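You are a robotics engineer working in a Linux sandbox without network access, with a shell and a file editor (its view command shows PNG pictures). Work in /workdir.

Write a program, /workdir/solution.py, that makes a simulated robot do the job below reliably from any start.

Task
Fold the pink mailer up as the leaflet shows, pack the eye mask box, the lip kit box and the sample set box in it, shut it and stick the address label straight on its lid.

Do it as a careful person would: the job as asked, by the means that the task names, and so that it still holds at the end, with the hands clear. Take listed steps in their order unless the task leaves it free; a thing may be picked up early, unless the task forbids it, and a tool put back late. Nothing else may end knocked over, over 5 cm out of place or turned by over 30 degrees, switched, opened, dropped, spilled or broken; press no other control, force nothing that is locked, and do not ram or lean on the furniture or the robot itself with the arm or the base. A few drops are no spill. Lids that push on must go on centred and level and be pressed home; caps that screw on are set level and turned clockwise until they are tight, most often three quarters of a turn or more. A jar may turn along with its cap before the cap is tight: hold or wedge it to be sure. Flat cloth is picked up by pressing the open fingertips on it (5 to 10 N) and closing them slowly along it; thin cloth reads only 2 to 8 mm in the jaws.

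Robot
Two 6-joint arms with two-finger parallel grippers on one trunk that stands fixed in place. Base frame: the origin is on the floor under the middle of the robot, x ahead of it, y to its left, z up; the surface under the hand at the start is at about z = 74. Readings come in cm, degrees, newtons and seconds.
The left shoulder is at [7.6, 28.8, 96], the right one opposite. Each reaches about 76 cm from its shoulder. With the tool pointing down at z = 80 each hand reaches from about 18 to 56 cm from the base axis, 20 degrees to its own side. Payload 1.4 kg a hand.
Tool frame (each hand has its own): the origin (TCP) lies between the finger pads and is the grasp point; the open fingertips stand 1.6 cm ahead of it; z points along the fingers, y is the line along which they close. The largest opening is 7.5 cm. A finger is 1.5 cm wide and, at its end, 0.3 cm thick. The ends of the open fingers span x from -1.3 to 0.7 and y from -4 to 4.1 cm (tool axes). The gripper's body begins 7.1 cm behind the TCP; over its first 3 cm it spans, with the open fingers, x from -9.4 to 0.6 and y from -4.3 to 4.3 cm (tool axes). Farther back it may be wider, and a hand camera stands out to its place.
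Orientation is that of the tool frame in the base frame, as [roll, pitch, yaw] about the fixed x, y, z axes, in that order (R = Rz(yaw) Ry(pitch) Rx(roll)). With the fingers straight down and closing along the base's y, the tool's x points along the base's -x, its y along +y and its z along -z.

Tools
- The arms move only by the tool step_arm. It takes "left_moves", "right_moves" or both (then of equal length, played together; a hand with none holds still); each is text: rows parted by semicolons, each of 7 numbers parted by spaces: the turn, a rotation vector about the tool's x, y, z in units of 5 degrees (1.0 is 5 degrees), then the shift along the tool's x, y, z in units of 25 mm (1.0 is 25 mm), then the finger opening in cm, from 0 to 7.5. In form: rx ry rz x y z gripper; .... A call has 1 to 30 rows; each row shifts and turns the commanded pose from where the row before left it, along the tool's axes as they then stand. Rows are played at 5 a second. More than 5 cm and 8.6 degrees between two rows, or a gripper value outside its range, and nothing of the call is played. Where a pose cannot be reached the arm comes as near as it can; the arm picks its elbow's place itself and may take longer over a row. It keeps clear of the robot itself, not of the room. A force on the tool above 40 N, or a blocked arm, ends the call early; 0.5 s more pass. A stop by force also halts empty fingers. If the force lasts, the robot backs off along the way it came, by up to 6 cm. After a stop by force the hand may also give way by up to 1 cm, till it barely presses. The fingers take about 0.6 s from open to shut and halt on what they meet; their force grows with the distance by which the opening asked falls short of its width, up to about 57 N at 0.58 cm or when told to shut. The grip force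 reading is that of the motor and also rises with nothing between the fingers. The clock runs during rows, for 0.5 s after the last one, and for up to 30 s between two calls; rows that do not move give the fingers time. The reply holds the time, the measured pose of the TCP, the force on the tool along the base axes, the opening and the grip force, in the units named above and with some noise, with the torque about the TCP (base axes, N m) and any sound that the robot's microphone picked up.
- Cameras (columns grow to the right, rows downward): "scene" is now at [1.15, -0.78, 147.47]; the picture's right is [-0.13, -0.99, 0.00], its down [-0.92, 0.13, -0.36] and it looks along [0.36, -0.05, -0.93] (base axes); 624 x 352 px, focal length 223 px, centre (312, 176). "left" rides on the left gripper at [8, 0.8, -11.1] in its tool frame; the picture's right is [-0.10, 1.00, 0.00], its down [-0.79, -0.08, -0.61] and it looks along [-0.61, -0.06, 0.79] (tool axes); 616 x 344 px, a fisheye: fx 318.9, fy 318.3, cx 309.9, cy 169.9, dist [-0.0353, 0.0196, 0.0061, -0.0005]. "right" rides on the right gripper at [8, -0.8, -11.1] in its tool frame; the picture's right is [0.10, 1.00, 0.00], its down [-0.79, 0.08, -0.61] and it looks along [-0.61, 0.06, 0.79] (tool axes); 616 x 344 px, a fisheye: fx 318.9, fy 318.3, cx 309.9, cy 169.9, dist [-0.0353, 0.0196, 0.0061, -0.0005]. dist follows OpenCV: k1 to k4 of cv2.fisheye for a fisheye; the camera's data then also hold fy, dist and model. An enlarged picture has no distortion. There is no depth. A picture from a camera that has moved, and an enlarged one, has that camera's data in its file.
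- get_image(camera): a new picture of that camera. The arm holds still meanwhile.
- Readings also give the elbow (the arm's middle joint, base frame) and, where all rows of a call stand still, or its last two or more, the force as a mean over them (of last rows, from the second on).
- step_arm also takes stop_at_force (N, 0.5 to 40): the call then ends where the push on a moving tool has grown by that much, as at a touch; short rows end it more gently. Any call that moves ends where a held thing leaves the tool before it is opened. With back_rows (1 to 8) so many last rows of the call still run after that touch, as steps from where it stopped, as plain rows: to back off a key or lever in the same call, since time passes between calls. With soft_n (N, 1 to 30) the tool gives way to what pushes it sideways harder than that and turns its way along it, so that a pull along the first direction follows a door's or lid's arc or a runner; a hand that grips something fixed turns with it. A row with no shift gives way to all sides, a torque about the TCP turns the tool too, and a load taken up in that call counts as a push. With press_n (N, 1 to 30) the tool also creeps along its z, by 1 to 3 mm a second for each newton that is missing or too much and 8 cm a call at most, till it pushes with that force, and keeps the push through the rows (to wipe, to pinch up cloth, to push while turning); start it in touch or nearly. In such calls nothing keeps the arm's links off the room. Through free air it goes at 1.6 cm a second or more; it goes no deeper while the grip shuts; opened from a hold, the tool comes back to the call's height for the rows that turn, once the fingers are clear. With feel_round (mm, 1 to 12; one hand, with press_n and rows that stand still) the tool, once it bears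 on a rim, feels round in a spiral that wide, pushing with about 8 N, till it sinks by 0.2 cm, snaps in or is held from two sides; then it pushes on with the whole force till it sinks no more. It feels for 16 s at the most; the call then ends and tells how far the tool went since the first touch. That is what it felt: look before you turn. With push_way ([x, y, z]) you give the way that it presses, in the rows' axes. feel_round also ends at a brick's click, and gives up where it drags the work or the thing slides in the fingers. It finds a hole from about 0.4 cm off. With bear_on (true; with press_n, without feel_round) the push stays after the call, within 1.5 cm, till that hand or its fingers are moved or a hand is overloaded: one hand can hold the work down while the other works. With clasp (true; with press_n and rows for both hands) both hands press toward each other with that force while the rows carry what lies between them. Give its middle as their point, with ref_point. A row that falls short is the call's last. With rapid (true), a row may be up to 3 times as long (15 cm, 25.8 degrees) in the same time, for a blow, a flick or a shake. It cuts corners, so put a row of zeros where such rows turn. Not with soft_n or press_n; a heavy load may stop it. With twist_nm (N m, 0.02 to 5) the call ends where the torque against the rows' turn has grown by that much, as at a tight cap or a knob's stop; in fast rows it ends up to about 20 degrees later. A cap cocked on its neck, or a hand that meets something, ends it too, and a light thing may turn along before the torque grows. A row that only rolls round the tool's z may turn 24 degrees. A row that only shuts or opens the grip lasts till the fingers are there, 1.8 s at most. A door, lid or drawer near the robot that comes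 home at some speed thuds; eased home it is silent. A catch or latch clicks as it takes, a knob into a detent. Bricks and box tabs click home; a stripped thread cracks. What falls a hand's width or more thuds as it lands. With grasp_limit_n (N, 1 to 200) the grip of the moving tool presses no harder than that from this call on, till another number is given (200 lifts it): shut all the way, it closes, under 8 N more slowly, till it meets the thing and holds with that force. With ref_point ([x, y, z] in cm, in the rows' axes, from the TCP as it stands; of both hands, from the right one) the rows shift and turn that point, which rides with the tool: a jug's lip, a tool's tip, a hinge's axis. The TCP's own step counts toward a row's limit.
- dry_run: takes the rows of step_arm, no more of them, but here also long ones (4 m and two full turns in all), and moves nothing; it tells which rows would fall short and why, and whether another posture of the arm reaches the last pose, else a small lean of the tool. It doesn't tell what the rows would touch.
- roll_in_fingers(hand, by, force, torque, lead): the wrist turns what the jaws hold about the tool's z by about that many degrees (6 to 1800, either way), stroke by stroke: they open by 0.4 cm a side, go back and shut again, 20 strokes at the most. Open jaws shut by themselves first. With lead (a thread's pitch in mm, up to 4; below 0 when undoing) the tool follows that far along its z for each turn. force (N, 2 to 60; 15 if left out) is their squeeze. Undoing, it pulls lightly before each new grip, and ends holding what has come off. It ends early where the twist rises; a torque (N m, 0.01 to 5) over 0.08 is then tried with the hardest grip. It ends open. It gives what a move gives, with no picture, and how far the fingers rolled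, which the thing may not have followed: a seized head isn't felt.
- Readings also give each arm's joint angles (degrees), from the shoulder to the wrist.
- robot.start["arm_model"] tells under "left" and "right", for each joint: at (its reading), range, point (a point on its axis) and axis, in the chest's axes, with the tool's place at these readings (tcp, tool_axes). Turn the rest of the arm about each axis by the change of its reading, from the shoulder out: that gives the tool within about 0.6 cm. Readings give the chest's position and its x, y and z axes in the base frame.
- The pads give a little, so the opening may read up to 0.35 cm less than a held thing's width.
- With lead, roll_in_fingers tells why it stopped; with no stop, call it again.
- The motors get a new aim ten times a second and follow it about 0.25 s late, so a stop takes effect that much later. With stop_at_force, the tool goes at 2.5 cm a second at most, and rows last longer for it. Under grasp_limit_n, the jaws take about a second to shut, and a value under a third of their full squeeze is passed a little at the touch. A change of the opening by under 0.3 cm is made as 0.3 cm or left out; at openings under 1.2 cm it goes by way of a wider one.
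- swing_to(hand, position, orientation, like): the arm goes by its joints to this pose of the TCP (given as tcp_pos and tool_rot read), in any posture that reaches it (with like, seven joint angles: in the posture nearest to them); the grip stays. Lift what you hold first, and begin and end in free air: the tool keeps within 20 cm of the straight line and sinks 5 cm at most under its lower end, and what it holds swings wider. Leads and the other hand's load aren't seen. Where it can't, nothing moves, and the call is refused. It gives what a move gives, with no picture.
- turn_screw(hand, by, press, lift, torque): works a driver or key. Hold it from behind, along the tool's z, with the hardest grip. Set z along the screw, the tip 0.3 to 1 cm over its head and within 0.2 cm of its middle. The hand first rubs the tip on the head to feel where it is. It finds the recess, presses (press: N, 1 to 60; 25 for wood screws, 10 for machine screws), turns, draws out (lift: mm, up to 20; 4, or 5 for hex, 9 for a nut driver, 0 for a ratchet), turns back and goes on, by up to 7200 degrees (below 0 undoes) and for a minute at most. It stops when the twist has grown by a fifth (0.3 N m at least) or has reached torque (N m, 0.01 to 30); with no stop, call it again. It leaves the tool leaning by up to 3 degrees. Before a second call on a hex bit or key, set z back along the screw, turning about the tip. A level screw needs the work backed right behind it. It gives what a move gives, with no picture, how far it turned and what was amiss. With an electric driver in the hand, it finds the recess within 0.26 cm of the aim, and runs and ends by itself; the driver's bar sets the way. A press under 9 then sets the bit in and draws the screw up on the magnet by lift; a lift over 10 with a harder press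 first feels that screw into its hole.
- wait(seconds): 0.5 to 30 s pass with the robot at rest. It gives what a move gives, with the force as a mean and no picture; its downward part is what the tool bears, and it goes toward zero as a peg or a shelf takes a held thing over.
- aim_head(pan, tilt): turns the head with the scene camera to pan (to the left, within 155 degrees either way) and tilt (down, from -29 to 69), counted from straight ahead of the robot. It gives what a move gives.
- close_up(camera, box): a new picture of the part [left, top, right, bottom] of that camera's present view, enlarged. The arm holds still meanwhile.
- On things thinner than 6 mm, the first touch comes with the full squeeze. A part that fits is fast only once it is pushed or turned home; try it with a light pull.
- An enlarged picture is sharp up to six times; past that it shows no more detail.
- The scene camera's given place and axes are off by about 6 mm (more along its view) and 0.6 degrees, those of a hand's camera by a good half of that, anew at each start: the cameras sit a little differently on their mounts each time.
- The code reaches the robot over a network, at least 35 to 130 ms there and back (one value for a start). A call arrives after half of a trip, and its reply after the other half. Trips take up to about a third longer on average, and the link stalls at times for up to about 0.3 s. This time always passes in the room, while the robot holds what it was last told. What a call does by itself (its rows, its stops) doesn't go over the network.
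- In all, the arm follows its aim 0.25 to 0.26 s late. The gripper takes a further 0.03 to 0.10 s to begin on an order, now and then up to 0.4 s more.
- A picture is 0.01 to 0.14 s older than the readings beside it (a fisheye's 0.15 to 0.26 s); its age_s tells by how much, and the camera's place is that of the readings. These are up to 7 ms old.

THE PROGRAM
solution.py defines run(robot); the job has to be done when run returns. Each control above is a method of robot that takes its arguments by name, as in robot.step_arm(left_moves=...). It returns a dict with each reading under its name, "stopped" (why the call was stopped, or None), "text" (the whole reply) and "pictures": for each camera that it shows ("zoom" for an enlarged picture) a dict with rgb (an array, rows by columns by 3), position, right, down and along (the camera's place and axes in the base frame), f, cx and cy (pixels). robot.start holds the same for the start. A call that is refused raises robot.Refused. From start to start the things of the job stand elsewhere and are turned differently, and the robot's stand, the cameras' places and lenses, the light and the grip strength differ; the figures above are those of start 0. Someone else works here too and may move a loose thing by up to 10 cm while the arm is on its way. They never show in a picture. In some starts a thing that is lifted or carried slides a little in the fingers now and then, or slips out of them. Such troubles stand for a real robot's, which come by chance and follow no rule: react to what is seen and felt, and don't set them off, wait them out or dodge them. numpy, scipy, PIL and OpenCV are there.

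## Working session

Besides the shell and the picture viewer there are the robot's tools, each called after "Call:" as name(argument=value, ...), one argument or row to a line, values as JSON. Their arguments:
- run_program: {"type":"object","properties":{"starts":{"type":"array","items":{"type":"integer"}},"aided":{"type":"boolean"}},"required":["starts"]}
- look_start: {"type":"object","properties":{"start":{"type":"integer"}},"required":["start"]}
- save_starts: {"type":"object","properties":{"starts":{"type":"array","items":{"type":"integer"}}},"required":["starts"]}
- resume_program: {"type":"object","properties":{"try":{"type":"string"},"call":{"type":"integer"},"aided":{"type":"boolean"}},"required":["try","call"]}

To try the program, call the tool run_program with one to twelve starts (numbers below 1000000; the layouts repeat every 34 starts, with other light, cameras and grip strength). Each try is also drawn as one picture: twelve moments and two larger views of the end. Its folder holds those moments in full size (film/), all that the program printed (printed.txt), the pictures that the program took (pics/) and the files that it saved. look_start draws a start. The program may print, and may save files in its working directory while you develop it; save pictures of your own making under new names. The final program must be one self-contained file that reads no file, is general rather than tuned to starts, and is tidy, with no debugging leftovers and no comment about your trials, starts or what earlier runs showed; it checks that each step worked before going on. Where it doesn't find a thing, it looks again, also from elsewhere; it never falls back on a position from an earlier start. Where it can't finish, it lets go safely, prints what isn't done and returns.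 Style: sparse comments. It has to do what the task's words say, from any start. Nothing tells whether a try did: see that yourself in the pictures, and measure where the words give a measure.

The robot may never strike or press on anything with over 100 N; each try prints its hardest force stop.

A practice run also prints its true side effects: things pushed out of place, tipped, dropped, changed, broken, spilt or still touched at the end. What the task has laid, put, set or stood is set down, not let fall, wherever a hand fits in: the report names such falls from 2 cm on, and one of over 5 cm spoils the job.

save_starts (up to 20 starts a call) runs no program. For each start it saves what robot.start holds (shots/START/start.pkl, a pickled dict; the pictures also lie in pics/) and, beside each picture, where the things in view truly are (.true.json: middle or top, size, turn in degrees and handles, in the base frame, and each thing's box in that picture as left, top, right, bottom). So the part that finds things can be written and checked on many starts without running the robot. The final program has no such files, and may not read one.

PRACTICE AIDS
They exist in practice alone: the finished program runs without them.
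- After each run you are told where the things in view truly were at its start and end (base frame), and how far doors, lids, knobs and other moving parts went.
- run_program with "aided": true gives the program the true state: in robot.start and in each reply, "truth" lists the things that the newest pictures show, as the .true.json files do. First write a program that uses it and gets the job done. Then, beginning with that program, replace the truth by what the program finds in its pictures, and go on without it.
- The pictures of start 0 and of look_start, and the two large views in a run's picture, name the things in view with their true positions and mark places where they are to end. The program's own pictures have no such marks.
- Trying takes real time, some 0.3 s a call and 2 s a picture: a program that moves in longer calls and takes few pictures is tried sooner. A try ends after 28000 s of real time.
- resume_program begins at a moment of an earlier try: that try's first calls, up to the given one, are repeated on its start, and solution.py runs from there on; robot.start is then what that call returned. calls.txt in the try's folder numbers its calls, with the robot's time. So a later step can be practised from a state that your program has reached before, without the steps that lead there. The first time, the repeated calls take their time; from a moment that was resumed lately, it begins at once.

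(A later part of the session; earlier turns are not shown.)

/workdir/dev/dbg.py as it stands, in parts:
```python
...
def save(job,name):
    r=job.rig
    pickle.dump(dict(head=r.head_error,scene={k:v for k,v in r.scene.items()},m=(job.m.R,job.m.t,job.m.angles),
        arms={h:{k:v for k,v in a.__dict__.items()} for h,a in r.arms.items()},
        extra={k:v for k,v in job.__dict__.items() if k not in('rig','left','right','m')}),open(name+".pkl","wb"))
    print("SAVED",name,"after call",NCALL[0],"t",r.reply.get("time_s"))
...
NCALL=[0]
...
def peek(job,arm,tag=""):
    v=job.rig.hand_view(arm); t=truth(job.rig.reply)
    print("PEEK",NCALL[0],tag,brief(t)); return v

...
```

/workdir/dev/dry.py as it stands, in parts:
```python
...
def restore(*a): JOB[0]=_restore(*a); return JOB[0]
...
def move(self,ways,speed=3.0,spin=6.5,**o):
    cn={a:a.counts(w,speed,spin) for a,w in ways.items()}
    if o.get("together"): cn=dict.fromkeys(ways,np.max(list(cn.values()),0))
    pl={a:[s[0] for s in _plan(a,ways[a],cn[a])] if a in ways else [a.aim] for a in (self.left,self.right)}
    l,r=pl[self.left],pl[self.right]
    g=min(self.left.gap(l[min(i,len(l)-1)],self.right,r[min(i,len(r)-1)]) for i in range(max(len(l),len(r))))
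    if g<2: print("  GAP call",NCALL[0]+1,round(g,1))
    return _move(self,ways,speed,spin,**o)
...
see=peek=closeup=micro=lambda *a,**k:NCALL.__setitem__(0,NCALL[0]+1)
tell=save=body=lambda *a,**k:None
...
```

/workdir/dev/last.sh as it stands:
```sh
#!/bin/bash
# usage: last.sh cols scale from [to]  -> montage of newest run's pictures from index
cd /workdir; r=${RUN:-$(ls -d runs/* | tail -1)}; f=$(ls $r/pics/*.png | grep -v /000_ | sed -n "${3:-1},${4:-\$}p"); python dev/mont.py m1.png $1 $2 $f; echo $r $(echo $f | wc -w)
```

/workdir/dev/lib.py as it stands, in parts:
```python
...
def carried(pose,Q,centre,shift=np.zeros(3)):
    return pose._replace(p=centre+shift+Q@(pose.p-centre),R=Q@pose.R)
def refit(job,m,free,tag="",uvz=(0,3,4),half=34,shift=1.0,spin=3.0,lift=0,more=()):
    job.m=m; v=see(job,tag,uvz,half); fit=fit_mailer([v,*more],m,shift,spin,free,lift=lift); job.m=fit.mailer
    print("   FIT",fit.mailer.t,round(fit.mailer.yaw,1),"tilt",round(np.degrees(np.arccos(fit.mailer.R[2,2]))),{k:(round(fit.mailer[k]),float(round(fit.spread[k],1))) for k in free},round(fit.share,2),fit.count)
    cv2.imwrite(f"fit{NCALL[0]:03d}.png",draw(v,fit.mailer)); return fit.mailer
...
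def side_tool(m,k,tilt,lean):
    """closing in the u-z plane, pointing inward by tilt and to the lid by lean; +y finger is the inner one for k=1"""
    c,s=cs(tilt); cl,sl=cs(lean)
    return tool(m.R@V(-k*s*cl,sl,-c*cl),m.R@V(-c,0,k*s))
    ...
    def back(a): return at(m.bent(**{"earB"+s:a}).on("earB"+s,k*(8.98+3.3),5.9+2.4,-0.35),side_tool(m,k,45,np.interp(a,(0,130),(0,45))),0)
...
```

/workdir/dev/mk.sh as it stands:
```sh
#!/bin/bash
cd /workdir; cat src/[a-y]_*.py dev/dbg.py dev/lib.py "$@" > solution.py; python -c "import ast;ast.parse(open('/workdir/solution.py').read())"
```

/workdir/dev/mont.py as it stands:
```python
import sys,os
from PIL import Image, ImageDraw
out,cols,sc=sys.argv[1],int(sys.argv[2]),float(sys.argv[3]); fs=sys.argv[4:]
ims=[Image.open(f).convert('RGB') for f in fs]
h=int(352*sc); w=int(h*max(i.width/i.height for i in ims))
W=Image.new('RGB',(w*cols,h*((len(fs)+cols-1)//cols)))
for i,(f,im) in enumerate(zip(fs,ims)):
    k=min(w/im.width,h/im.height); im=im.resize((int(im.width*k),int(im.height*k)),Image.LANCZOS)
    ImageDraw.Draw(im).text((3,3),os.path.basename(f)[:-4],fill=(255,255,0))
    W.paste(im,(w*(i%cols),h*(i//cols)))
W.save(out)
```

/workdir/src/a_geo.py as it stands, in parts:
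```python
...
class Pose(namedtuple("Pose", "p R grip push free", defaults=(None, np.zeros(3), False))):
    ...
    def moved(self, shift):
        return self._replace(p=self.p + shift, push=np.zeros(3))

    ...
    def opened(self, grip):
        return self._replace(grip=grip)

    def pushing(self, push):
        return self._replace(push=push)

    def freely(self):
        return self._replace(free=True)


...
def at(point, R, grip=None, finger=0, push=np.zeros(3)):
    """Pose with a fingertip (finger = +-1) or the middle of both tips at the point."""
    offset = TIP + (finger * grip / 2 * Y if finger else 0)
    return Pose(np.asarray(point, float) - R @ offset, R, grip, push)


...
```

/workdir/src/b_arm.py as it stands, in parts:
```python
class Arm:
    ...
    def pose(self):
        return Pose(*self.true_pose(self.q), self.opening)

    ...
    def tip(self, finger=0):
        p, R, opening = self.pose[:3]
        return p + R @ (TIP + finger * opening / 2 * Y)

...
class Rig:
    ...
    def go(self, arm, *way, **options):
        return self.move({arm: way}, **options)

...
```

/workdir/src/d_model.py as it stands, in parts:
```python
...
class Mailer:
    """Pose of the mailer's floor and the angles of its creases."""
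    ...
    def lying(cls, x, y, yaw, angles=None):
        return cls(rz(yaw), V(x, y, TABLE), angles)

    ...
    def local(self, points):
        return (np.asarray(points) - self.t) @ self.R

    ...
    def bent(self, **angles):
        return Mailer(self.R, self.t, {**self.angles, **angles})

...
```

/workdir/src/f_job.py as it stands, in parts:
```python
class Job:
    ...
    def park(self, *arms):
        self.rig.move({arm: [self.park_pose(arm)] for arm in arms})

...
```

Call:
resume_program(
  try="061_start4",
  call=151,
  aided=true,
)

```text
start 4: the program ran to its end; ended at 423 s after 6 calls; force stops 0; side effects: parcel right front ear is still touched; parcel right back ear is still touched; parcel left side is still touched; parcel left inner is still touched; picture: runs/063_start4/film.png
truly, at the start (base frame, cm): pink mailer middle [36.6, -5.0, 74.1], turned -91.0 degrees; eye mask box middle [46.0, -43.1, 74.8], turned -52.0 degrees; pink mailer inside top [37.0, -5.0, 74.3], turned -91.0 degrees; lip kit box middle [29.1, -38.5, 74.8], turned -45.0 degrees; sample set box middle [51.3, -26.4, 74.8], turned 76.0 degrees; address label middle [39.3, 32.5, 81.5], turned -111.0 degrees; pink mailer right inner wall middle [36.3, -24.4, 74.1], turned to 0.0 degrees (shut 90.0, open 0.0); label feeder middle [42.6, 31.2, 77.7], turned -111.0 degrees; pink mailer right wall top middle [36.4, -21.0, 74.1], turned to 0.0 degrees (shut 90.0, open 0.0); pink mailer right front ear middle [27.5, -16.5, 74.1], turned to -0.0 degrees (shut 90.0, open 0.0); pink mailer right outer wall middle [36.4, -17.5, 74.1], turned to -0.0 degrees (shut 90.0, open 0.0); pink mailer right back ear middle [45.4, -16.8, 74.1], turned to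 0.0 degrees (shut 90.0, open 0.0); pink mailer front wall middle [27.6, -4.9, 74.1], turned to 0.0 degrees (shut 90.0, open 0.0); pink mailer left inner wall middle [37.0, 14.4, 74.1], turned to 0.0 degrees (shut 90.0, open 0.0); mailer leaflet middle [63.4, 36.2, 87.3], turned -90.0 degrees; pink mailer left wall top middle [36.9, 11.0, 74.1], turned to 0.0 degrees (shut 90.0, open 0.0)
truly, at the end (base frame, cm): pink mailer middle [39.2, -14.8, 74.2], turned -87.0 degrees; eye mask box middle [46.0, -43.1, 74.8], turned -52.0 degrees; pink mailer inside top [39.6, -14.8, 74.3], turned -87.0 degrees; lip kit box middle [29.1, -38.5, 74.8], turned -45.0 degrees; sample set box middle [51.3, -26.4, 74.8], turned 76.0 degrees; address label middle [39.3, 32.5, 81.5], turned -111.0 degrees; pink mailer left outer wall middle [38.7, -5.5, 77.3], turned to 90.2 degrees (shut 90.0, open 0.0); pink mailer left inner wall middle [38.7, -6.1, 77.6], turned to 110.0 degrees (shut 90.0, open 0.0); pink mailer left front ear middle [35.3, -6.0, 77.3], turned to 89.7 degrees (shut 90.0, open 0.0); pink mailer right back ear middle [43.1, -23.5, 77.2], turned to 92.3 degrees (shut 90.0, open 0.0); pink mailer right front ear middle [36.3, -23.8, 77.3], turned to 92.7 degrees (shut 90.0, open 0.0); pink mailer left wall top middle [38.7, -5.8, 80.6], turned to 70.1 degrees (shut 90.0, open 0.0); pink mailer right outer wall middle [40.0, -27.3, 74.2], turned to 0.6 degrees (shut 90.0, open 0.0); pink mailer right wall top middle [40.2, -30.7, 74.2], turned to 0.8 degrees (shut 90.0, open 0.0); pink mailer front wall middle [33.2, -15.1, 77.3], turned to 87.0 degrees (shut 90.0, open 0.0); pink mailer back wall middle [45.2, -14.4, 77.3], turned to 89.1 degrees (shut 90.0, open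 0.0)
truly, parts that move: pink mailer right inner wall turns from 90 (shut) to 0 (open) degrees: 0 at the start, 0 to 0 on the way, 0 at the end; pink mailer right wall top turns from 90 (shut) to 0 (open) degrees: 0 at the start, 0 to 0.8 on the way, 0.8 at the end; pink mailer right front ear turns from 90 (shut) to 0 (open) degrees: -0 at the start, -0 to 93 on the way, 92.7 at the end; pink mailer right outer wall turns from 90 (shut) to 0 (open) degrees: -0 at the start, -0 to 0.6 on the way, 0.6 at the end; pink mailer right back ear turns from 90 (shut) to 0 (open) degrees: 0 at the start, 0 to 92.5 on the way, 92.3 at the end; pink mailer front wall turns from 90 (shut) to 0 (open) degrees: 0 at the start, 0 to 87.1 on the way, 87 at the end; pink mailer left inner wall turns from 90 (shut) to 0 (open) degrees: 0 at the start, 0 to 110 on the way, 110 at the end; pink mailer left wall top turns from 90 (shut) to 0 (open) degrees: 0 at the start, 0 to 97.2 on the way, 70.1 at the end
les', 'left_elbow', 'right_tcp_pos', 'right_tool_rot', 'right_contact_force', 'right_mean force', 'right_torque', 'right_opening', 'right_gripper_force', 'right_joint angles', 'right_elbow', "left joints allow a turn about the tool's z of", 'chest position', 'chest axes', 'head pan, tilt', 'truth', 'pictures']
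time_s: 421.2
left_tcp_pos: [37.91, -6.51, 77.25]
left_tool_rot: [-177.5, 25.3, -170.1]
left_contact_force: [-0.2, 0.2, 0.3]
left_mean force: [0.08, -0.2, 0.17]
left_torque: [-0.15, -0.14, -0.07]
left_opening: 0.86
left_gripper_force: 50.8
left_joint angles: [51.7, 49.6, 0.0, 82.1, 33.4, 110.8, 58.3]
left_elbow: [19.69, 12.7, 113.12]
right_tcp_pos: [39.54, -23.18, 76.7]
right_tool_rot: [175.0, 33.0, 177.3]
right_contact_force: [0.3, -0.7, 2.6]
right_mean force: [0.02, -0.88, 2.09]
right_torque: [0.23, 0.08, -0.01]
right_opening: 0.23
right_gripper_force: 50.2
right_joint angles: [11.3, 21.0, 0.0, 141.1, -15.3, 92.7, 11.8]
right_elbow: [17.2, -27.69, 120.72]
left joints allow a turn about the tool's z of: [180.0, -60.0]
chest position: [-0.0, 0.01, 96.0]
chest axes: [[1.0, 0.0, 0.0], [0.0, 1.0, 0.0], [0.0, 0.0, 1.0]]
head pan, tilt: [0.0, 62.0]
M=([39.2,-14.8,74.2],-87.0,0) back=89.1 earBR=92.3 earFL=89.7 earFR=92.7 front=87.0 innerL=110.0 outerL=90.2 topL=70.1
time_s: 423.1
left_tcp_pos: [37.95, -6.46, 77.23]
left_tool_rot: [-177.5, 25.3, -170.0]
left_contact_force: [-0.4, -0.3, 1.3]
left_mean force: [-0.8, 0.42, 0.3]
left_torque: [-0.11, -0.05, -0.09]
left_opening: 0.86
left_gripper_force: 50.0
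left_joint angles: [51.6, 49.6, 0.0, 82.1, 33.3, 110.8, 58.2]
left_elbow: [19.69, 12.7, 113.12]
right_tcp_pos: [39.54, -23.18, 76.7]
right_tool_rot: [175.0, 33.0, 177.3]
right_contact_force: [0.6, -0.4, 0.0]
right_mean force: [0.82, -0.86, 0.91]
right_torque: [0.23, 0.09, -0.04]
right_opening: 0.23
right_gripper_force: 50.2
right_joint angles: [11.3, 21.0, 0.0, 141.1, -15.3, 92.7, 11.8]
right_elbow: [17.2, -27.69, 120.72]
left joints allow a turn about the tool's z of: [180.0, -60.0]
chest position: [-0.0, 0.01, 96.0]
chest axes: [[1.0, 0.0, 0.0], [0.0, 1.0, 0.0], [0.0, 0.0, 1.0]]
head pan, tilt: [0.0, 62.0]
M=([39.2,-14.8,74.2],-87.0,0) back=89.1 earBR=92.3 earFL=89.7 earFR=92.7 front=87.0 innerL=110.0 outerL=90.2 topL=70.1
M=([39.2,-14.8,74.2],-87.0,0) back=89.1 earBR=92.3 earFL=89.7 earFR=92.7 front=87.0 innerL=110.0 outerL=90.2 topL=70.1
M=([39.2,-14.8,74.2],-87.0,0) back=89.1 earBR=92.3 earFL=89.7 earFR=92.7 front=87.0 innerL=110.0 outerL=90.2 topL=70.1
```

```bash
cd /workdir && cat > dev/e.py <<'E'
def run(robot):
    job=restore(robot,"/workdir/runs/062_start4/seated.pkl"); NCALL[0]=169; rig=job.rig; m=job.m
    L,Rt=job.left,job.right; U=-m.R[:,0]
    def P(u,z,g,t=0,l=25): return at(m(-u,-0.3,z),side_tool(m,-1,t,l),g,-1)
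    rig.go(L,P(7.3,9,4),P(7.3,2.5,4),P(8.0,2.5,4),speed=1.5); peek(job,L)
    for F,D in ((2,0),(4,0),(4,3),(7,6),(10,10)):
        C=P(8.4,2.5-0.03*D,4).pushing(F*U-D*Z); rig.go(L,C,C); tell(job,L,(F,D),-1); peek(job,L)
    rig.go(L,P(7.3,2.3,4)); peek(job,L)
    rig.go(L,P(8.0,1.6,1.8,6),P(8.7,1.6,0,6),*[P(8.7,1.6,0,6)]*5,grasp_limit_n=10); tell(job,L,"pinch"); peek(job,L)
    for t in (0,-6,-12,-18):
        C=P(8.7,1.6,0,t); rig.go(L,C,C); tell(job,L,t); peek(job,L)
E
dev/mk.sh dev/e.py && python dev/dry.py
```

```text
  GAP call 190 0.3
  GAP call 192 -1.5
dry ok 193
```

```bash
cd /workdir && sed -i 's/for t in (0,-6,-12,-18)/for t in (0,-5,-9)/' dev/e.py && dev/mk.sh dev/e.py && python dev/dry.py
```

```text
  GAP call 190 1.2
dry ok 191
```

Call:
resume_program(
  try="062_start4",
  call=169,
  aided=true,
)

```text
start 4: the program ran to its end; ended at 450 s after 22 calls; force stops 0; side effects: parcel right front ear is still touched; parcel right back ear is still touched; parcel left side is still touched; parcel left inner is still touched; picture: runs/064_start4/film.png
truly, at the start (base frame, cm): pink mailer middle [36.6, -5.0, 74.1], turned -91.0 degrees; eye mask box middle [46.0, -43.1, 74.8], turned -52.0 degrees; pink mailer inside top [37.0, -5.0, 74.3], turned -91.0 degrees; lip kit box middle [29.1, -38.5, 74.8], turned -45.0 degrees; sample set box middle [51.3, -26.4, 74.8], turned 76.0 degrees; address label middle [39.3, 32.5, 81.5], turned -111.0 degrees; pink mailer right inner wall middle [36.3, -24.4, 74.1], turned to 0.0 degrees (shut 90.0, open 0.0); label feeder middle [42.6, 31.2, 77.7], turned -111.0 degrees; pink mailer right wall top middle [36.4, -21.0, 74.1], turned to 0.0 degrees (shut 90.0, open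 0.0); pink mailer right front ear middle [27.5, -16.5, 74.1], turned to -0.0 degrees (shut 90.0, open 0.0); pink mailer right outer wall middle [36.4, -17.5, 74.1], turned to -0.0 degrees (shut 90.0, open 0.0); pink mailer right back ear middle [45.4, -16.8, 74.1], turned to 0.0 degrees (shut 90.0, open 0.0); pink mailer front wall middle [27.6, -4.9, 74.1], turned to 0.0 degrees (shut 90.0, open 0.0); pink mailer left inner wall middle [37.0, 14.4, 74.1], turned to 0.0 degrees (shut 90.0, open 0.0); mailer leaflet middle [63.4, 36.2, 87.3], turned -90.0 degrees; pink mailer left wall top middle [36.9, 11.0, 74.1], turned to 0.0 degrees (shut 90.0, open 0.0)
truly, at the end (base frame, cm): pink mailer middle [39.8, -15.0, 74.5], turned -89.0 degrees; eye mask box middle [46.0, -43.1, 74.8], turned -52.0 degrees; pink mailer inside top [40.2, -15.0, 74.6], turned -89.0 degrees; lip kit box middle [29.1, -38.5, 74.8], turned -45.0 degrees; sample set box middle [51.3, -26.4, 74.8], turned 76.0 degrees; address label middle [39.3, 32.5, 81.5], turned -111.0 degrees; pink mailer left front ear middle [36.2, -6.2, 78.0], turned to 90.0 degrees (shut 90.0, open 0.0); pink mailer left outer wall middle [39.7, -5.8, 78.0], turned to 90.4 degrees (shut 90.0, open 0.0); pink mailer left inner wall middle [39.7, -6.5, 78.2], turned to 105.8 degrees (shut 90.0, open 0.0); pink mailer right back ear middle [43.3, -24.0, 77.2], turned to 92.2 degrees (shut 90.0, open 0.0); pink mailer right front ear middle [36.5, -24.1, 77.3], turned to 92.5 degrees (shut 90.0, open 0.0); pink mailer right outer wall middle [40.0, -27.5, 74.2], turned to 1.9 degrees (shut 90.0, open 0.0); pink mailer left wall top middle [39.7, -6.3, 81.2], turned to 74.4 degrees (shut 90.0, open 0.0); pink mailer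 right wall top middle [40.1, -31.0, 74.2], turned to 0.8 degrees (shut 90.0, open 0.0); pink mailer front wall middle [33.7, -15.2, 77.6], turned to 86.7 degrees (shut 90.0, open 0.0); pink mailer back wall middle [45.8, -15.0, 77.7], turned to 89.0 degrees (shut 90.0, open 0.0)
truly, parts that move: pink mailer right inner wall turns from 90 (shut) to 0 (open) degrees: 0 at the start, 0 to 0.7 on the way, 0.7 at the end; pink mailer right wall top turns from 90 (shut) to 0 (open) degrees: 0 at the start, 0 to 0.8 on the way, 0.8 at the end; pink mailer right front ear turns from 90 (shut) to 0 (open) degrees: -0 at the start, -0 to 92.6 on the way, 92.5 at the end; pink mailer right outer wall turns from 90 (shut) to 0 (open) degrees: -0 at the start, -0 to 1.9 on the way, 1.9 at the end; pink mailer right back ear turns from 90 (shut) to 0 (open) degrees: 0 at the start, 0 to 92.3 on the way, 92.2 at the end; pink mailer front wall turns from 90 (shut) to 0 (open) degrees: 0 at the start, 0 to 86.9 on the way, 86.7 at the end; pink mailer left inner wall turns from 90 (shut) to 0 (open) degrees: 0 at the start, 0 to 110.8 on the way, 105.8 at the end; pink mailer left wall top turns from 90 (shut) to 0 (open) degrees: 0 at the start, 0 to 74.4 on the way, 74.4 at the end
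PEEK 171  M=([39.2,-14.7,74.1],-87.0,0) back=89.1 earBR=92.1 earFL=89.6 earFR=92.5 front=86.9 innerL=108.9 outerL=89.8 topL=69.5
(2, 0) [172] left tip [-8.83 -0.61  1.83] goal [-8.41 -0.31  2.49] F [ 3.48  1.19 -1.8 ] open 4.03 grip 0.5
PEEK 173  M=([39.3,-14.5,74.2],-87.0,0) back=89.1 earBR=91.5 earFL=89.6 earFR=91.9 front=86.9 innerL=108.9 outerL=89.9 topL=69.4
(4, 0) [174] left tip [-9.59 -0.26  1.73] goal [-8.41 -0.31  2.49] F [ 3.65  0.68 -1.1 ] open 4.03 grip 1.7
PEEK 175  M=([39.4,-13.9,74.2],-88.0,0) back~=90 earBR=89.0 earFL=89.6 earFR=88.9 front=86.8 innerL=109.0 outerL=89.9 topL=69.4
(4, 3) [176] left tip [-9.75 -0.39  1.57] goal [-8.41 -0.31  2.4 ] F [3.63 0.38 1.9 ] open 4.03 grip 1.6
PEEK 177  M=([39.4,-13.7,74.1],-88.0,0) back~=90 earBR=88.7 earFL=89.6 earFR=88.7 front=86.8 innerL=109.0 outerL=89.9 topL=69.4
(7, 6) [178] left tip [-10.6   -0.6    1.02] goal [-8.41 -0.31  2.31] F [3.7  1.48 2.8 ] open 4.03 grip 2.0
PEEK 179  M=([39.3,-13.0,74.1],-89.0,0) back~=88 earBR=87.0 earFL=89.6 earFR=86.7 front=86.9 innerL=109.0 outerL=89.9 topL=69.4
(10, 10) [180] left tip [-11.09  -0.83   0.49] goal [-8.41 -0.31  2.19] F [7.48 0.94 6.99] open 4.06 grip 3.7
PEEK 181  M=([39.2,-12.7,74.1],-88.0,0) back~=90 earBR=86.8 earFL=89.6 earFR=86.4 front=86.9 innerL=109.2 outerL=89.9 topL=69.4
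PEEK 183  M=([39.5,-13.1,74.2],-89.0,0) back~=91 earBR=86.9 earFL=89.6 earFR=86.4 front=86.8 innerL=109.2 outerL=89.9 topL=69.4
pinch [184] left tip [-9.5  -0.98  0.97] goal [-8.71 -0.31  1.59] F [-0.23 -0.39 -1.4 ] open 1.29 grip 0.8
PEEK 185  M=([39.6,-14.0,74.2],-89.0,0) back~=90 earBR=89.1 earFL=89.6 earFR=88.9 front=86.7 innerL=109.1 outerL=89.9 topL=69.4
0 [186] left tip [-9.58 -1.05  1.02] goal [-8.71 -0.31  1.59] F [-4.77 -2.61 -0.8 ] open 0.89 grip 41.6
PEEK 187  M=([39.6,-14.1,74.2],-89.0,0) back~=90 earBR=89.8 earFL=89.8 earFR=89.7 front=86.7 innerL=110.8 outerL=90.3 topL=69.2
-5 [188] left tip [-9.1  -1.03  1.44] goal [-8.71 -0.31  1.59] F [-4.54 -3.73  0.1 ] open 1.02 grip 13.4
PEEK 189  M=([39.7,-14.6,74.4],-89.0,2) back=89.0 earBR=91.8 earFL=90.0 earFR=92.0 front=86.7 innerL=107.8 outerL=90.4 topL=72.3
-9 [190] left tip [-8.86 -0.89  1.54] goal [-8.71 -0.31  1.59] F [-4.63 -2.02 -0.6 ] open 1.35 grip 13.4
PEEK 191  M=([39.8,-15.0,74.5],-89.0,2) back=89.0 earBR=92.2 earFL=90.0 earFR=92.5 front=86.7 innerL=105.8 outerL=90.4 topL=74.4
```

```bash
cd /workdir
cat > dev/e.py <<'E'
def run(robot):
    job=restore(robot,"/workdir/runs/061_start4/low.pkl"); NCALL[0]=153; rig=job.rig; m=job.m
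    L,Rt=job.left,job.right; U=-m.R[:,0]
    c=m.local(L.tip())
    def P(u,z,g,t=0,l=25): return at(m(-u,-0.3,z),side_tool(m,-1,t,l),g)
    for t in (-5,-10):
        C=P(-c[0],1.5,0,t).pushing(-8*Z); rig.go(L,C,C); tell(job,L,t); peek(job,L)
    C=C.moved(0*Z); rig.go(L,C.opened(1.5),*[C.opened(3)]*3); peek(job,L,"open")
    rig.go(L,P(8.85,8,3,0,24),P(8.85,8.5,0,0,24),P(8.85,8.5,0,0,24),P(8.85,7.2,0,0,24),speed=1.5); peek(job,L)
    for F in (3,8,15,22):
        C=P(8.85,6.6,0,0,24).pushing(-F*Z); rig.go(L,C,C); tell(job,L,F); peek(job,L)
    rig.go(L,P(8.85,9,0,0,24)); peek(job,L); save(job,"seated")
E
dev/mk.sh dev/e.py && python dev/dry.py
```

```text
  GAP call 156 1.0
  GAP call 158 1.0
  GAP call 160 1.7
dry ok 171
```

Call:
resume_program(
  try="061_start4",
  call=153,
  aided=true,
)

```text
start 4: the program ran to its end; ended at 435 s after 18 calls; force stops 0; side effects: parcel right front ear is still touched; parcel right back ear is still touched; picture: runs/065_start4/film.png
truly, at the start (base frame, cm): pink mailer middle [36.6, -5.0, 74.1], turned -91.0 degrees; eye mask box middle [46.0, -43.1, 74.8], turned -52.0 degrees; pink mailer inside top [37.0, -5.0, 74.3], turned -91.0 degrees; lip kit box middle [29.1, -38.5, 74.8], turned -45.0 degrees; sample set box middle [51.3, -26.4, 74.8], turned 76.0 degrees; address label middle [39.3, 32.5, 81.5], turned -111.0 degrees; pink mailer right inner wall middle [36.3, -24.4, 74.1], turned to 0.0 degrees (shut 90.0, open 0.0); label feeder middle [42.6, 31.2, 77.7], turned -111.0 degrees; pink mailer right wall top middle [36.4, -21.0, 74.1], turned to 0.0 degrees (shut 90.0, open 0.0); pink mailer right front ear middle [27.5, -16.5, 74.1], turned to -0.0 degrees (shut 90.0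, open 0.0); pink mailer right outer wall middle [36.4, -17.5, 74.1], turned to -0.0 degrees (shut 90.0, open 0.0); pink mailer right back ear middle [45.4, -16.8, 74.1], turned to 0.0 degrees (shut 90.0, open 0.0); pink mailer front wall middle [27.6, -4.9, 74.1], turned to 0.0 degrees (shut 90.0, open 0.0); pink mailer left inner wall middle [37.0, 14.4, 74.1], turned to 0.0 degrees (shut 90.0, open 0.0); mailer leaflet middle [63.4, 36.2, 87.3], turned -90.0 degrees; pink mailer left wall top middle [36.9, 11.0, 74.1], turned to 0.0 degrees (shut 90.0, open 0.0)
truly, at the end (base frame, cm): pink mailer middle [39.4, -15.1, 74.2], turned -87.0 degrees; eye mask box middle [46.0, -43.1, 74.8], turned -52.0 degrees; pink mailer inside top [39.8, -15.0, 74.3], turned -87.0 degrees; lip kit box middle [29.1, -38.5, 74.8], turned -45.0 degrees; sample set box middle [51.3, -26.4, 74.8], turned 76.0 degrees; address label middle [39.3, 32.5, 81.5], turned -111.0 degrees; pink mailer left wall top middle [38.9, -6.0, 80.5], turned to 83.6 degrees (shut 90.0, open 0.0); pink mailer right back ear middle [43.2, -23.8, 77.2], turned to 92.2 degrees (shut 90.0, open 0.0); pink mailer right front ear middle [36.4, -24.1, 77.3], turned to 92.6 degrees (shut 90.0, open 0.0); pink mailer right outer wall middle [40.0, -27.5, 74.2], turned to 0.8 degrees (shut 90.0, open 0.0); pink mailer left inner wall middle [38.9, -6.4, 77.4], turned to 95.7 degrees (shut 90.0, open 0.0); pink mailer left outer wall middle [38.9, -5.7, 77.3], turned to 89.6 degrees (shut 90.0, open 0.0); pink mailer left front ear middle [35.5, -6.2, 77.3], turned to 89.5 degrees (shut 90.0, open 0.0); pink mailer right wall top middle [40.2, -31.0, 74.3], turned to 0.8 degrees (shut 90.0, open 0.0); pink mailer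 left lid wing middle [45.1, -4.2, 86.3], turned to -1.5 degrees (shut 90.0, open 0.0); pink mailer front wall middle [33.3, -15.4, 77.3], turned to 86.9 degrees (shut 90.0, open 0.0)
truly, parts that move: pink mailer right inner wall turns from 90 (shut) to 0 (open) degrees: 0 at the start, 0 to 0 on the way, 0 at the end; pink mailer right wall top turns from 90 (shut) to 0 (open) degrees: 0 at the start, 0 to 0.8 on the way, 0.8 at the end; pink mailer right front ear turns from 90 (shut) to 0 (open) degrees: -0 at the start, -0 to 93.1 on the way, 92.6 at the end; pink mailer right outer wall turns from 90 (shut) to 0 (open) degrees: -0 at the start, -0 to 1.1 on the way, 0.8 at the end; pink mailer right back ear turns from 90 (shut) to 0 (open) degrees: 0 at the start, 0 to 92.6 on the way, 92.2 at the end; pink mailer front wall turns from 90 (shut) to 0 (open) degrees: 0 at the start, 0 to 87 on the way, 86.9 at the end; pink mailer left inner wall turns from 90 (shut) to 0 (open) degrees: 0 at the start, 0 to 110 on the way, 95.7 at the end; pink mailer left wall top turns from 90 (shut) to 0 (open) degrees: 0 at the start, 0 to 83.6 on the way, 83.6 at the end
-5 [154] left tip [-8.73 -0.32  1.38] goal [-8.85 -0.31  1.49] F [-6.23 -2.02  4.51] open 0.92 grip 49.9
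PEEK 155  M=([39.3,-15.0,74.2],-87.0,0) back=89.1 earBR=92.6 earFL=90.0 earFR=93.1 front=87.0 innerL=107.2 outerL=90.4 topL=73.0
-10 [156] left tip [-8.33 -0.09  1.69] goal [-8.85 -0.31  1.49] F [-11.95  -3.77   6.91] open 1.16 grip 50.2
PEEK 157  M=([39.5,-15.5,74.3],-87.0,1) back=89.2 earBR=91.8 earFL=90.0 earFR=92.5 front=86.9 innerL=102.1 outerL=90.4 topL=78.2
   NOTE 158 heard: click, click
PEEK 159 open M=([39.4,-15.1,74.2],-87.0,0) back=89.2 earBR=92.2 earFL=89.5 earFR=92.6 front=86.9 innerL=99.3 outerL=89.6 topL=79.9
PEEK 161  M=([39.4,-15.1,74.2],-87.0,0) back~=90 earBR=92.2 earFL=89.5 earFR=92.6 front=86.9 innerL=99.3 outerL=89.6 topL=79.9
3 [162] left tip [-8.91 -0.47  6.96] goal [-8.86 -0.31  6.59] F [0.73 0.46 6.  ] open 0.0 grip 38.3
PEEK 163  M=([39.4,-15.1,74.2],-87.0,0) back~=90 earBR=92.2 earFL=89.5 earFR=92.6 front=86.9 innerL=99.3 outerL=89.6 topL=80.0
8 [164] left tip [-8.93 -0.52  6.81] goal [-8.86 -0.31  6.59] F [ 0.96  0.75 10.4 ] open 0.0 grip 38.7
PEEK 165  M=([39.4,-15.1,74.2],-87.0,0) back~=90 earBR=92.2 earFL=89.5 earFR=92.6 front=86.9 innerL=99.3 outerL=89.6 topL=80.0
15 [166] left tip [-8.99 -0.65  6.68] goal [-8.86 -0.31  6.59] F [ 0.37  0.88 17.7 ] open 0.0 grip 38.7
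PEEK 167  M=([39.4,-15.1,74.2],-87.0,0) back~=90 earBR=92.2 earFL=89.5 earFR=92.6 front=86.9 innerL=99.3 outerL=89.7 topL=80.0
22 [168] left tip [-9.26 -0.89  6.33] goal [-8.86 -0.31  6.59] F [ 0.54  0.37 22.6 ] open 0.0 grip 38.5
PEEK 169  M=([39.4,-15.1,74.2],-87.0,0) back~=90 earBR=92.2 earFL=89.5 earFR=92.6 front=86.9 innerL=95.9 outerL=89.6 topL=83.4
PEEK 171  M=([39.4,-15.1,74.2],-87.0,0) back~=90 earBR=92.2 earFL=89.5 earFR=92.6 front=86.9 innerL=95.7 outerL=89.6 topL=83.6
SAVED seated after call 171 t None
```

```bash
cd /workdir
cat >> dev/lib.py <<'E'
def carry(job,arm,x,y,yaw,lift=1.5,push=5):
    m=job.m; A=arm.pose.opened(0); m1=Mailer.lying(x,y,yaw,m.angles); A1=carried(A,m1.R@m.R.T,m.t,m1.t-m.t); job.m=m1
    job.rig.go(arm,A.moved(lift*Z),A1.moved(lift*Z),A1.pushing(-push*Z),speed=2); return m1
def roll_side(job,k):
    rig=job.rig; m=job.m; arm,holder=(job.right,job.left)[::k]; U=k*m.R[:,0]
    def P(u,z,g,t,l): return at(m(k*u,-0.3,z),side_tool(m,k,t,l),g,k)
    A1=holder.goal; S=P(19.5,1.8,0,52,10)
    rig.move({holder:[A1.moved(4*Z)],arm:[S.moved(4.3*U+8*Z).freely()]},speed=1.5)
    rig.go(arm,S.moved(4.3*U+1.5*Z),S)
    rig.move({holder:[A1],arm:[P(18.5,4.5,0,52,12)]},speed=1.0,together=True); see(job)
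    way=[P(*p) for p in ((16.5,8.0,0,52,14),(13.5,10.2,1,52,16),(10.2,11.0,4,52,18),(7.8,10.4,6.5,54,20),(6.5,8.8,7,56,20),(6.5,7.2,6.6,58,20))]
    rig.go(arm,*way,P(6.9,6.0,6,60,20).pushing(-5*Z),speed=1.5); tell(job,arm,"press",k); peek(job,arm)
    for p in ((5.6,5.2,6,40,22),(5.0,3.8,5.6,20,24),(5.6,2.4,4.4,5,25),(6.6,1.7,3.2,0,25),(7.9,1.6,1.6,0,25)):
        rig.go(arm,P(*p),speed=1.0,spin=5); tell(job,arm,p,k); peek(job,arm)
    def Q(g,t): return at(m(k*8.95,-0.3,1.5),side_tool(m,k,t,25),g)
    for i in range(2):
        rig.go(arm,*[Q(0,0)]*3,Q(0,-11).pushing(-8*Z),spin=3,grasp_limit_n=200); tell(job,arm,"tilt"); peek(job,arm)
        rig.go(arm,Q(1.5,-11),Q(2.2,-11),Q(2.2,0)); peek(job,arm,"open")
E
cat > dev/e.py <<'E'
def run(robot):
    job=restore(robot,"/workdir/runs/065_start4/seated.pkl"); NCALL[0]=171; rig=job.rig; m=job.m
    L,Rt=job.left,job.right
    m=refit(job,m.bent(outerL=90,topL=85,innerL=95),dict(front=2,back=2,lid=1))
    def P(z,g): return at(m(-8.98,-0.3,z),side_tool(m,-1,0,25),g)
    rig.go(L,P(9,3),P(2.5,3),*[P(2.5,0)]*3,speed=2); tell(job,L)
    B=Rt.pose.opened(3); rig.go(Rt,B,B,B,B.back(9)); job.park(Rt)
    m=refit(job,m,dict(front=2,back=2,lid=1))
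    carry(job,L,39,3,-92)
    m=refit(job,job.m,dict(front=2,back=2,lid=1)); peek(job,L); save(job,"carried")
    roll_side(job,1); save(job,"box")
E
dev/mk.sh dev/e.py && python dev/dry.py
```

```text
  GAP call 196 1.4
  GAP call 198 1.4
  GAP call 200 1.4
  GAP call 202 1.4
dry ok 203
```

Call:
resume_program(
  try="065_start4",
  call=171,
  aided=true,
)

```text
start 4: the program ran to its end; ended at 471 s after 32 calls; force stops 0; side effects: parcel left side is still touched; parcel left inner is still touched; picture: runs/066_start4/film.png
truly, at the start (base frame, cm): pink mailer middle [36.6, -5.0, 74.1], turned -91.0 degrees; eye mask box middle [46.0, -43.1, 74.8], turned -52.0 degrees; pink mailer inside top [37.0, -5.0, 74.3], turned -91.0 degrees; lip kit box middle [29.1, -38.5, 74.8], turned -45.0 degrees; sample set box middle [51.3, -26.4, 74.8], turned 76.0 degrees; address label middle [39.3, 32.5, 81.5], turned -111.0 degrees; pink mailer right inner wall middle [36.3, -24.4, 74.1], turned to 0.0 degrees (shut 90.0, open 0.0); label feeder middle [42.6, 31.2, 77.7], turned -111.0 degrees; pink mailer right wall top middle [36.4, -21.0, 74.1], turned to 0.0 degrees (shut 90.0, open 0.0); pink mailer right front ear middle [27.5, -16.5, 74.1], turned to -0.0 degrees (shut 90.0, open 0.0); pink mailer right outer wall middle [36.4, -17.5, 74.1], turned to -0.0 degrees (shut 90.0, open 0.0); pink mailer right back ear middle [45.4, -16.8, 74.1], turned to 0.0 degrees (shut 90.0, open 0.0); pink mailer front wall middle [27.6, -4.9, 74.1], turned to 0.0 degrees (shut 90.0, open 0.0); pink mailer left inner wall middle [37.0, 14.4, 74.1], turned to 0.0 degrees (shut 90.0, open 0.0); mailer leaflet middle [63.4, 36.2, 87.3], turned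 -90.0 degrees; pink mailer left wall top middle [36.9, 11.0, 74.1], turned to 0.0 degrees (shut 90.0, open 0.0)
truly, at the end (base frame, cm): pink mailer middle [39.1, 3.3, 74.2], turned -91.0 degrees; eye mask box middle [46.0, -43.1, 74.8], turned -52.0 degrees; pink mailer inside top [39.5, 3.3, 74.3], turned -91.0 degrees; lip kit box middle [29.1, -38.5, 74.8], turned -45.0 degrees; sample set box middle [51.3, -26.4, 74.8], turned 76.0 degrees; address label middle [39.3, 32.5, 81.5], turned -111.0 degrees; pink mailer left inner wall middle [39.2, 11.9, 77.4], turned to 96.3 degrees (shut 90.0, open 0.0); pink mailer left outer wall middle [39.2, 12.6, 77.3], turned to 90.0 degrees (shut 90.0, open 0.0); pink mailer left wall top middle [39.2, 12.2, 80.5], turned to 84.2 degrees (shut 90.0, open 0.0); pink mailer left front ear middle [35.7, 12.3, 77.3], turned to 89.6 degrees (shut 90.0, open 0.0); pink mailer right back ear middle [42.4, -5.9, 77.3], turned to 88.0 degrees (shut 90.0, open 0.0); pink mailer left back ear middle [42.6, 12.2, 77.3], turned to 89.6 degrees (shut 90.0, open 0.0); pink mailer right front ear middle [35.5, -6.0, 77.3], turned to 83.6 degrees (shut 90.0, open 0.0); pink mailer right outer wall middle [38.9, -9.2, 74.2], turned to 0.1 degrees (shut 90.0, open 0.0); pink mailer right wall top middle [38.9, -12.7, 74.2], turned to 0.2 degrees (shut 90.0, open 0.0); pink mailer right lid wing middle [45.9, -7.3, 86.2], turned to -9.9 degrees (shut 90.0, open 0.0)
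truly, parts that move: pink mailer right inner wall turns from 90 (shut) to 0 (open) degrees: 0 at the start, 0 to 0.7 on the way, 0.4 at the end; pink mailer right wall top turns from 90 (shut) to 0 (open) degrees: 0 at the start, 0 to 0.8 on the way, 0.2 at the end; pink mailer right front ear turns from 90 (shut) to 0 (open) degrees: -0 at the start, -0 to 93.1 on the way, 83.6 at the end; pink mailer right outer wall turns from 90 (shut) to 0 (open) degrees: -0 at the start, -2 to 1.1 on the way, 0.1 at the end; pink mailer right back ear turns from 90 (shut) to 0 (open) degrees: 0 at the start, 0 to 95.2 on the way, 88 at the end; pink mailer front wall turns from 90 (shut) to 0 (open) degrees: 0 at the start, 0 to 87 on the way, 86.9 at the end; pink mailer left inner wall turns from 90 (shut) to 0 (open) degrees: 0 at the start, 0 to 110 on the way, 96.3 at the end; pink mailer left wall top turns from 90 (shut) to 0 (open) degrees: 0 at the start, 0 to 84.4 on the way, 84.2 at the end
.4,3.5,74.3],-92.0,1) back=89.2 earFL=89.8 front=86.9 innerL=96.1 outerL=90.2 topL=84.4
press [184] right tip [7.75 1.03 6.07] goal [ 6.9 -0.3  6. ] F [-0.02  0.4   0.  ] open 5.97 grip 0.0
PEEK 185  M=([38.4,3.5,74.3],-92.0,1) back~=90 earBR=87.9 earFL=89.8 earFR=83.6 front~=87 innerL=96.1 outerL=90.3 topL=84.4 wingR=-9.9
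(5.6, 5.2, 6, 40, 22) [186] right tip [5.91 1.61 7.  ] goal [ 5.6  -0.3   5.19] F [ 1.86 -1.32 -1.8 ] open 5.97 grip 0.1
PEEK 187  M=([38.4,3.5,74.3],-92.0,1) back~=89 earBL=89.8 earBR=87.9 earFL=89.8 earFR=83.6 front~=87 innerL=96.1 outerL=90.3 topL=84.4 wingR=-10.9
(5.0, 3.8, 5.6, 20, 24) [188] right tip [5.36 1.79 5.77] goal [ 5.01 -0.31  3.79] F [ 0.87 -1.66 -0.3 ] open 5.68 grip 0.1
PEEK 189  M=([38.4,3.4,74.3],-92.0,1) back~=88 earBL=89.8 earBR=87.9 earFL=89.8 earFR=83.6 front~=88 innerL=96.1 outerL=90.3 topL=84.4 wingR=-10.0
(5.6, 2.4, 4.4, 5, 25) [190] right tip [6.   1.9  4.43] goal [ 5.62 -0.31  2.39] F [-0.3  -0.11  0.5 ] open 4.42 grip 0.1
PEEK 191  M=([38.4,3.4,74.3],-92.0,1) back~=88 earBL=89.8 earBR=87.9 earFL=89.8 earFR=83.6 front~=88 innerL=96.1 outerL=90.3 topL=84.4 wingR=-9.9
(6.6, 1.7, 3.2, 0, 25) [192] right tip [6.8  1.93 3.91] goal [ 6.62 -0.31  1.69] F [ 0.7  -2.37  0.1 ] open 3.23 grip 0.1
PEEK 193  M=([38.5,3.4,74.3],-92.0,1) back~=89 earBL=89.8 earBR=87.9 earFL=89.8 earFR=83.6 front~=86 innerL=96.1 outerL=90.3 topL=84.4 wingR=-9.9
(7.9, 1.6, 1.6, 0, 25) [194] right tip [8.   1.94 3.64] goal [ 7.92 -0.31  1.59] F [-2.03  0.71 -1.5 ] open 1.65 grip 0.1
PEEK 195  M=([38.5,3.4,74.3],-92.0,1) back~=89 earBL=89.8 earBR=87.9 earFL=89.8 earFR=83.6 front~=86 innerL=96.1 outerL=90.3 topL=84.4 wingR=-9.9
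tilt [196] right tip [8.57 2.37 3.4 ] goal [ 8.97 -0.31  1.49] F [ 5.01 -2.49  6.9 ] open 0.36 grip 50.1
PEEK 197  M=([38.9,3.4,74.2],-90.0,1) back~=88 earBL=89.7 earBR=95.2 earFL=89.7 earFR=83.6 front~=87 innerL=96.1 outerL=90.2 topL=84.4 wingR=-9.9
PEEK 199 open M=([38.9,3.4,74.2],-91.0,1) back~=89 earBL=89.7 earBR=88.0 earFL=89.7 earFR=83.6 front~=88 innerL=96.1 outerL=90.1 topL=84.3 wingR=-9.9
tilt [200] right tip [8.74 2.24 3.44] goal [ 8.97 -0.31  1.49] F [ 3.83 -2.84  6.5 ] open 0.4 grip 50.0
PEEK 201  M=([39.1,3.2,74.2],-90.0,0) back~=88 earBL=89.6 earBR=94.8 earFL=89.6 earFR=83.6 front~=87 innerL=96.2 outerL=90.0 topL=84.2 wingR=-9.9
PEEK 203 open M=([39.1,3.3,74.2],-91.0,0) back~=89 earBL=89.6 earBR=88.0 earFL=89.6 earFR=83.6 front~=88 innerL=96.3 outerL=90.0 topL=84.2 wingR=-9.9
SAVED box after call 203 t None
```

```bash
cd /workdir && cut -c1-240 runs/066_start4/printed.txt | head -14; dev/last.sh 3 0.8 1 6
```

```text
SEE 172  M=([39.4,-15.1,74.2],-87.0,0) back~=90 earBR=92.2 earFL=89.5 earFR=92.6 front=86.9 innerL=95.7 outerL=89.6 topL=83.6
   FIT [ 38.63 -15.71  74.  ] -87.5 tilt 0 {'front': (89, 2.0), 'back': (89, 0.8), 'lid': (-1, 0.9)} 0.26 49
 [173] left tip [-9.16 -0.42  2.6 ] goal [-8.99 -0.31  2.49] F [-0.91 -0.16  2.5 ] open 0.86 grip 50.8
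SEE 176  M=([39.4,-15.1,74.2],-87.0,0) back=89.2 earBR=88.0 earFL=89.8 earFR=83.7 front=86.9 innerL=96.2 outerL=90.2 topL=84.2
   FIT [ 38.63 -15.44  74.  ] -87.2 tilt 0 {'front': (89, 2.0), 'back': (89, 0.7), 'lid': (0, 0.9)} 0.54 102
SEE 178  M=([38.5,3.3,74.3],-92.0,1) back=89.2 earBR=87.9 earFL=89.8 earFR=83.7 front=86.9 innerL=96.2 outerL=90.3 topL=84.3
   FIT [37.89  2.86 74.  ] -92.5 tilt 0 {'front': (89, 1.7), 'back': (88, 0.6), 'lid': (0, 0.9)} 0.56 139
PEEK 179  M=([38.5,3.3,74.3],-92.0,1) back=89.2 earBR=87.9 earFL=89.8 earFR=83.7 front=86.9 innerL=96.2 outerL=90.3 topL=84.3
SAVED carried after call 179 t None
SEE 183  M=([38.4,3.5,74.3],-92.0,1) back=89.2 earFL=89.8 front=86.9 innerL=96.1 outerL=90.2 topL=84.4
press [184] right tip [7.75 1.03 6.07] goal [ 6.9 -0.3  6. ] F [-0.02  0.4   0.  ] open 5.97 grip 0.0
PEEK 185  M=([38.4,3.5,74.3],-92.0,1) back~=90 earBR=87.9 earFL=89.8 earFR=83.6 front~=87 innerL=96.1 outerL=90.3 topL=84.4 wingR=-9.9
(5.6, 5.2, 6, 40, 22) [186] right tip [5.91 1.61 7.  ] goal [ 5.6  -0.3   5.19] F [ 1.86 -1.32 -1.8 ] open 5.97 grip 0.1
PEEK 187  M=([38.4,3.5,74.3],-92.0,1) back~=89 earBL=89.8 earBR=87.9 earFL=89.8 earFR=83.6 front~=87 innerL=96.1 outerL=90.3 topL=84.4 wingR=-10.9
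runs/066_start4 6
```

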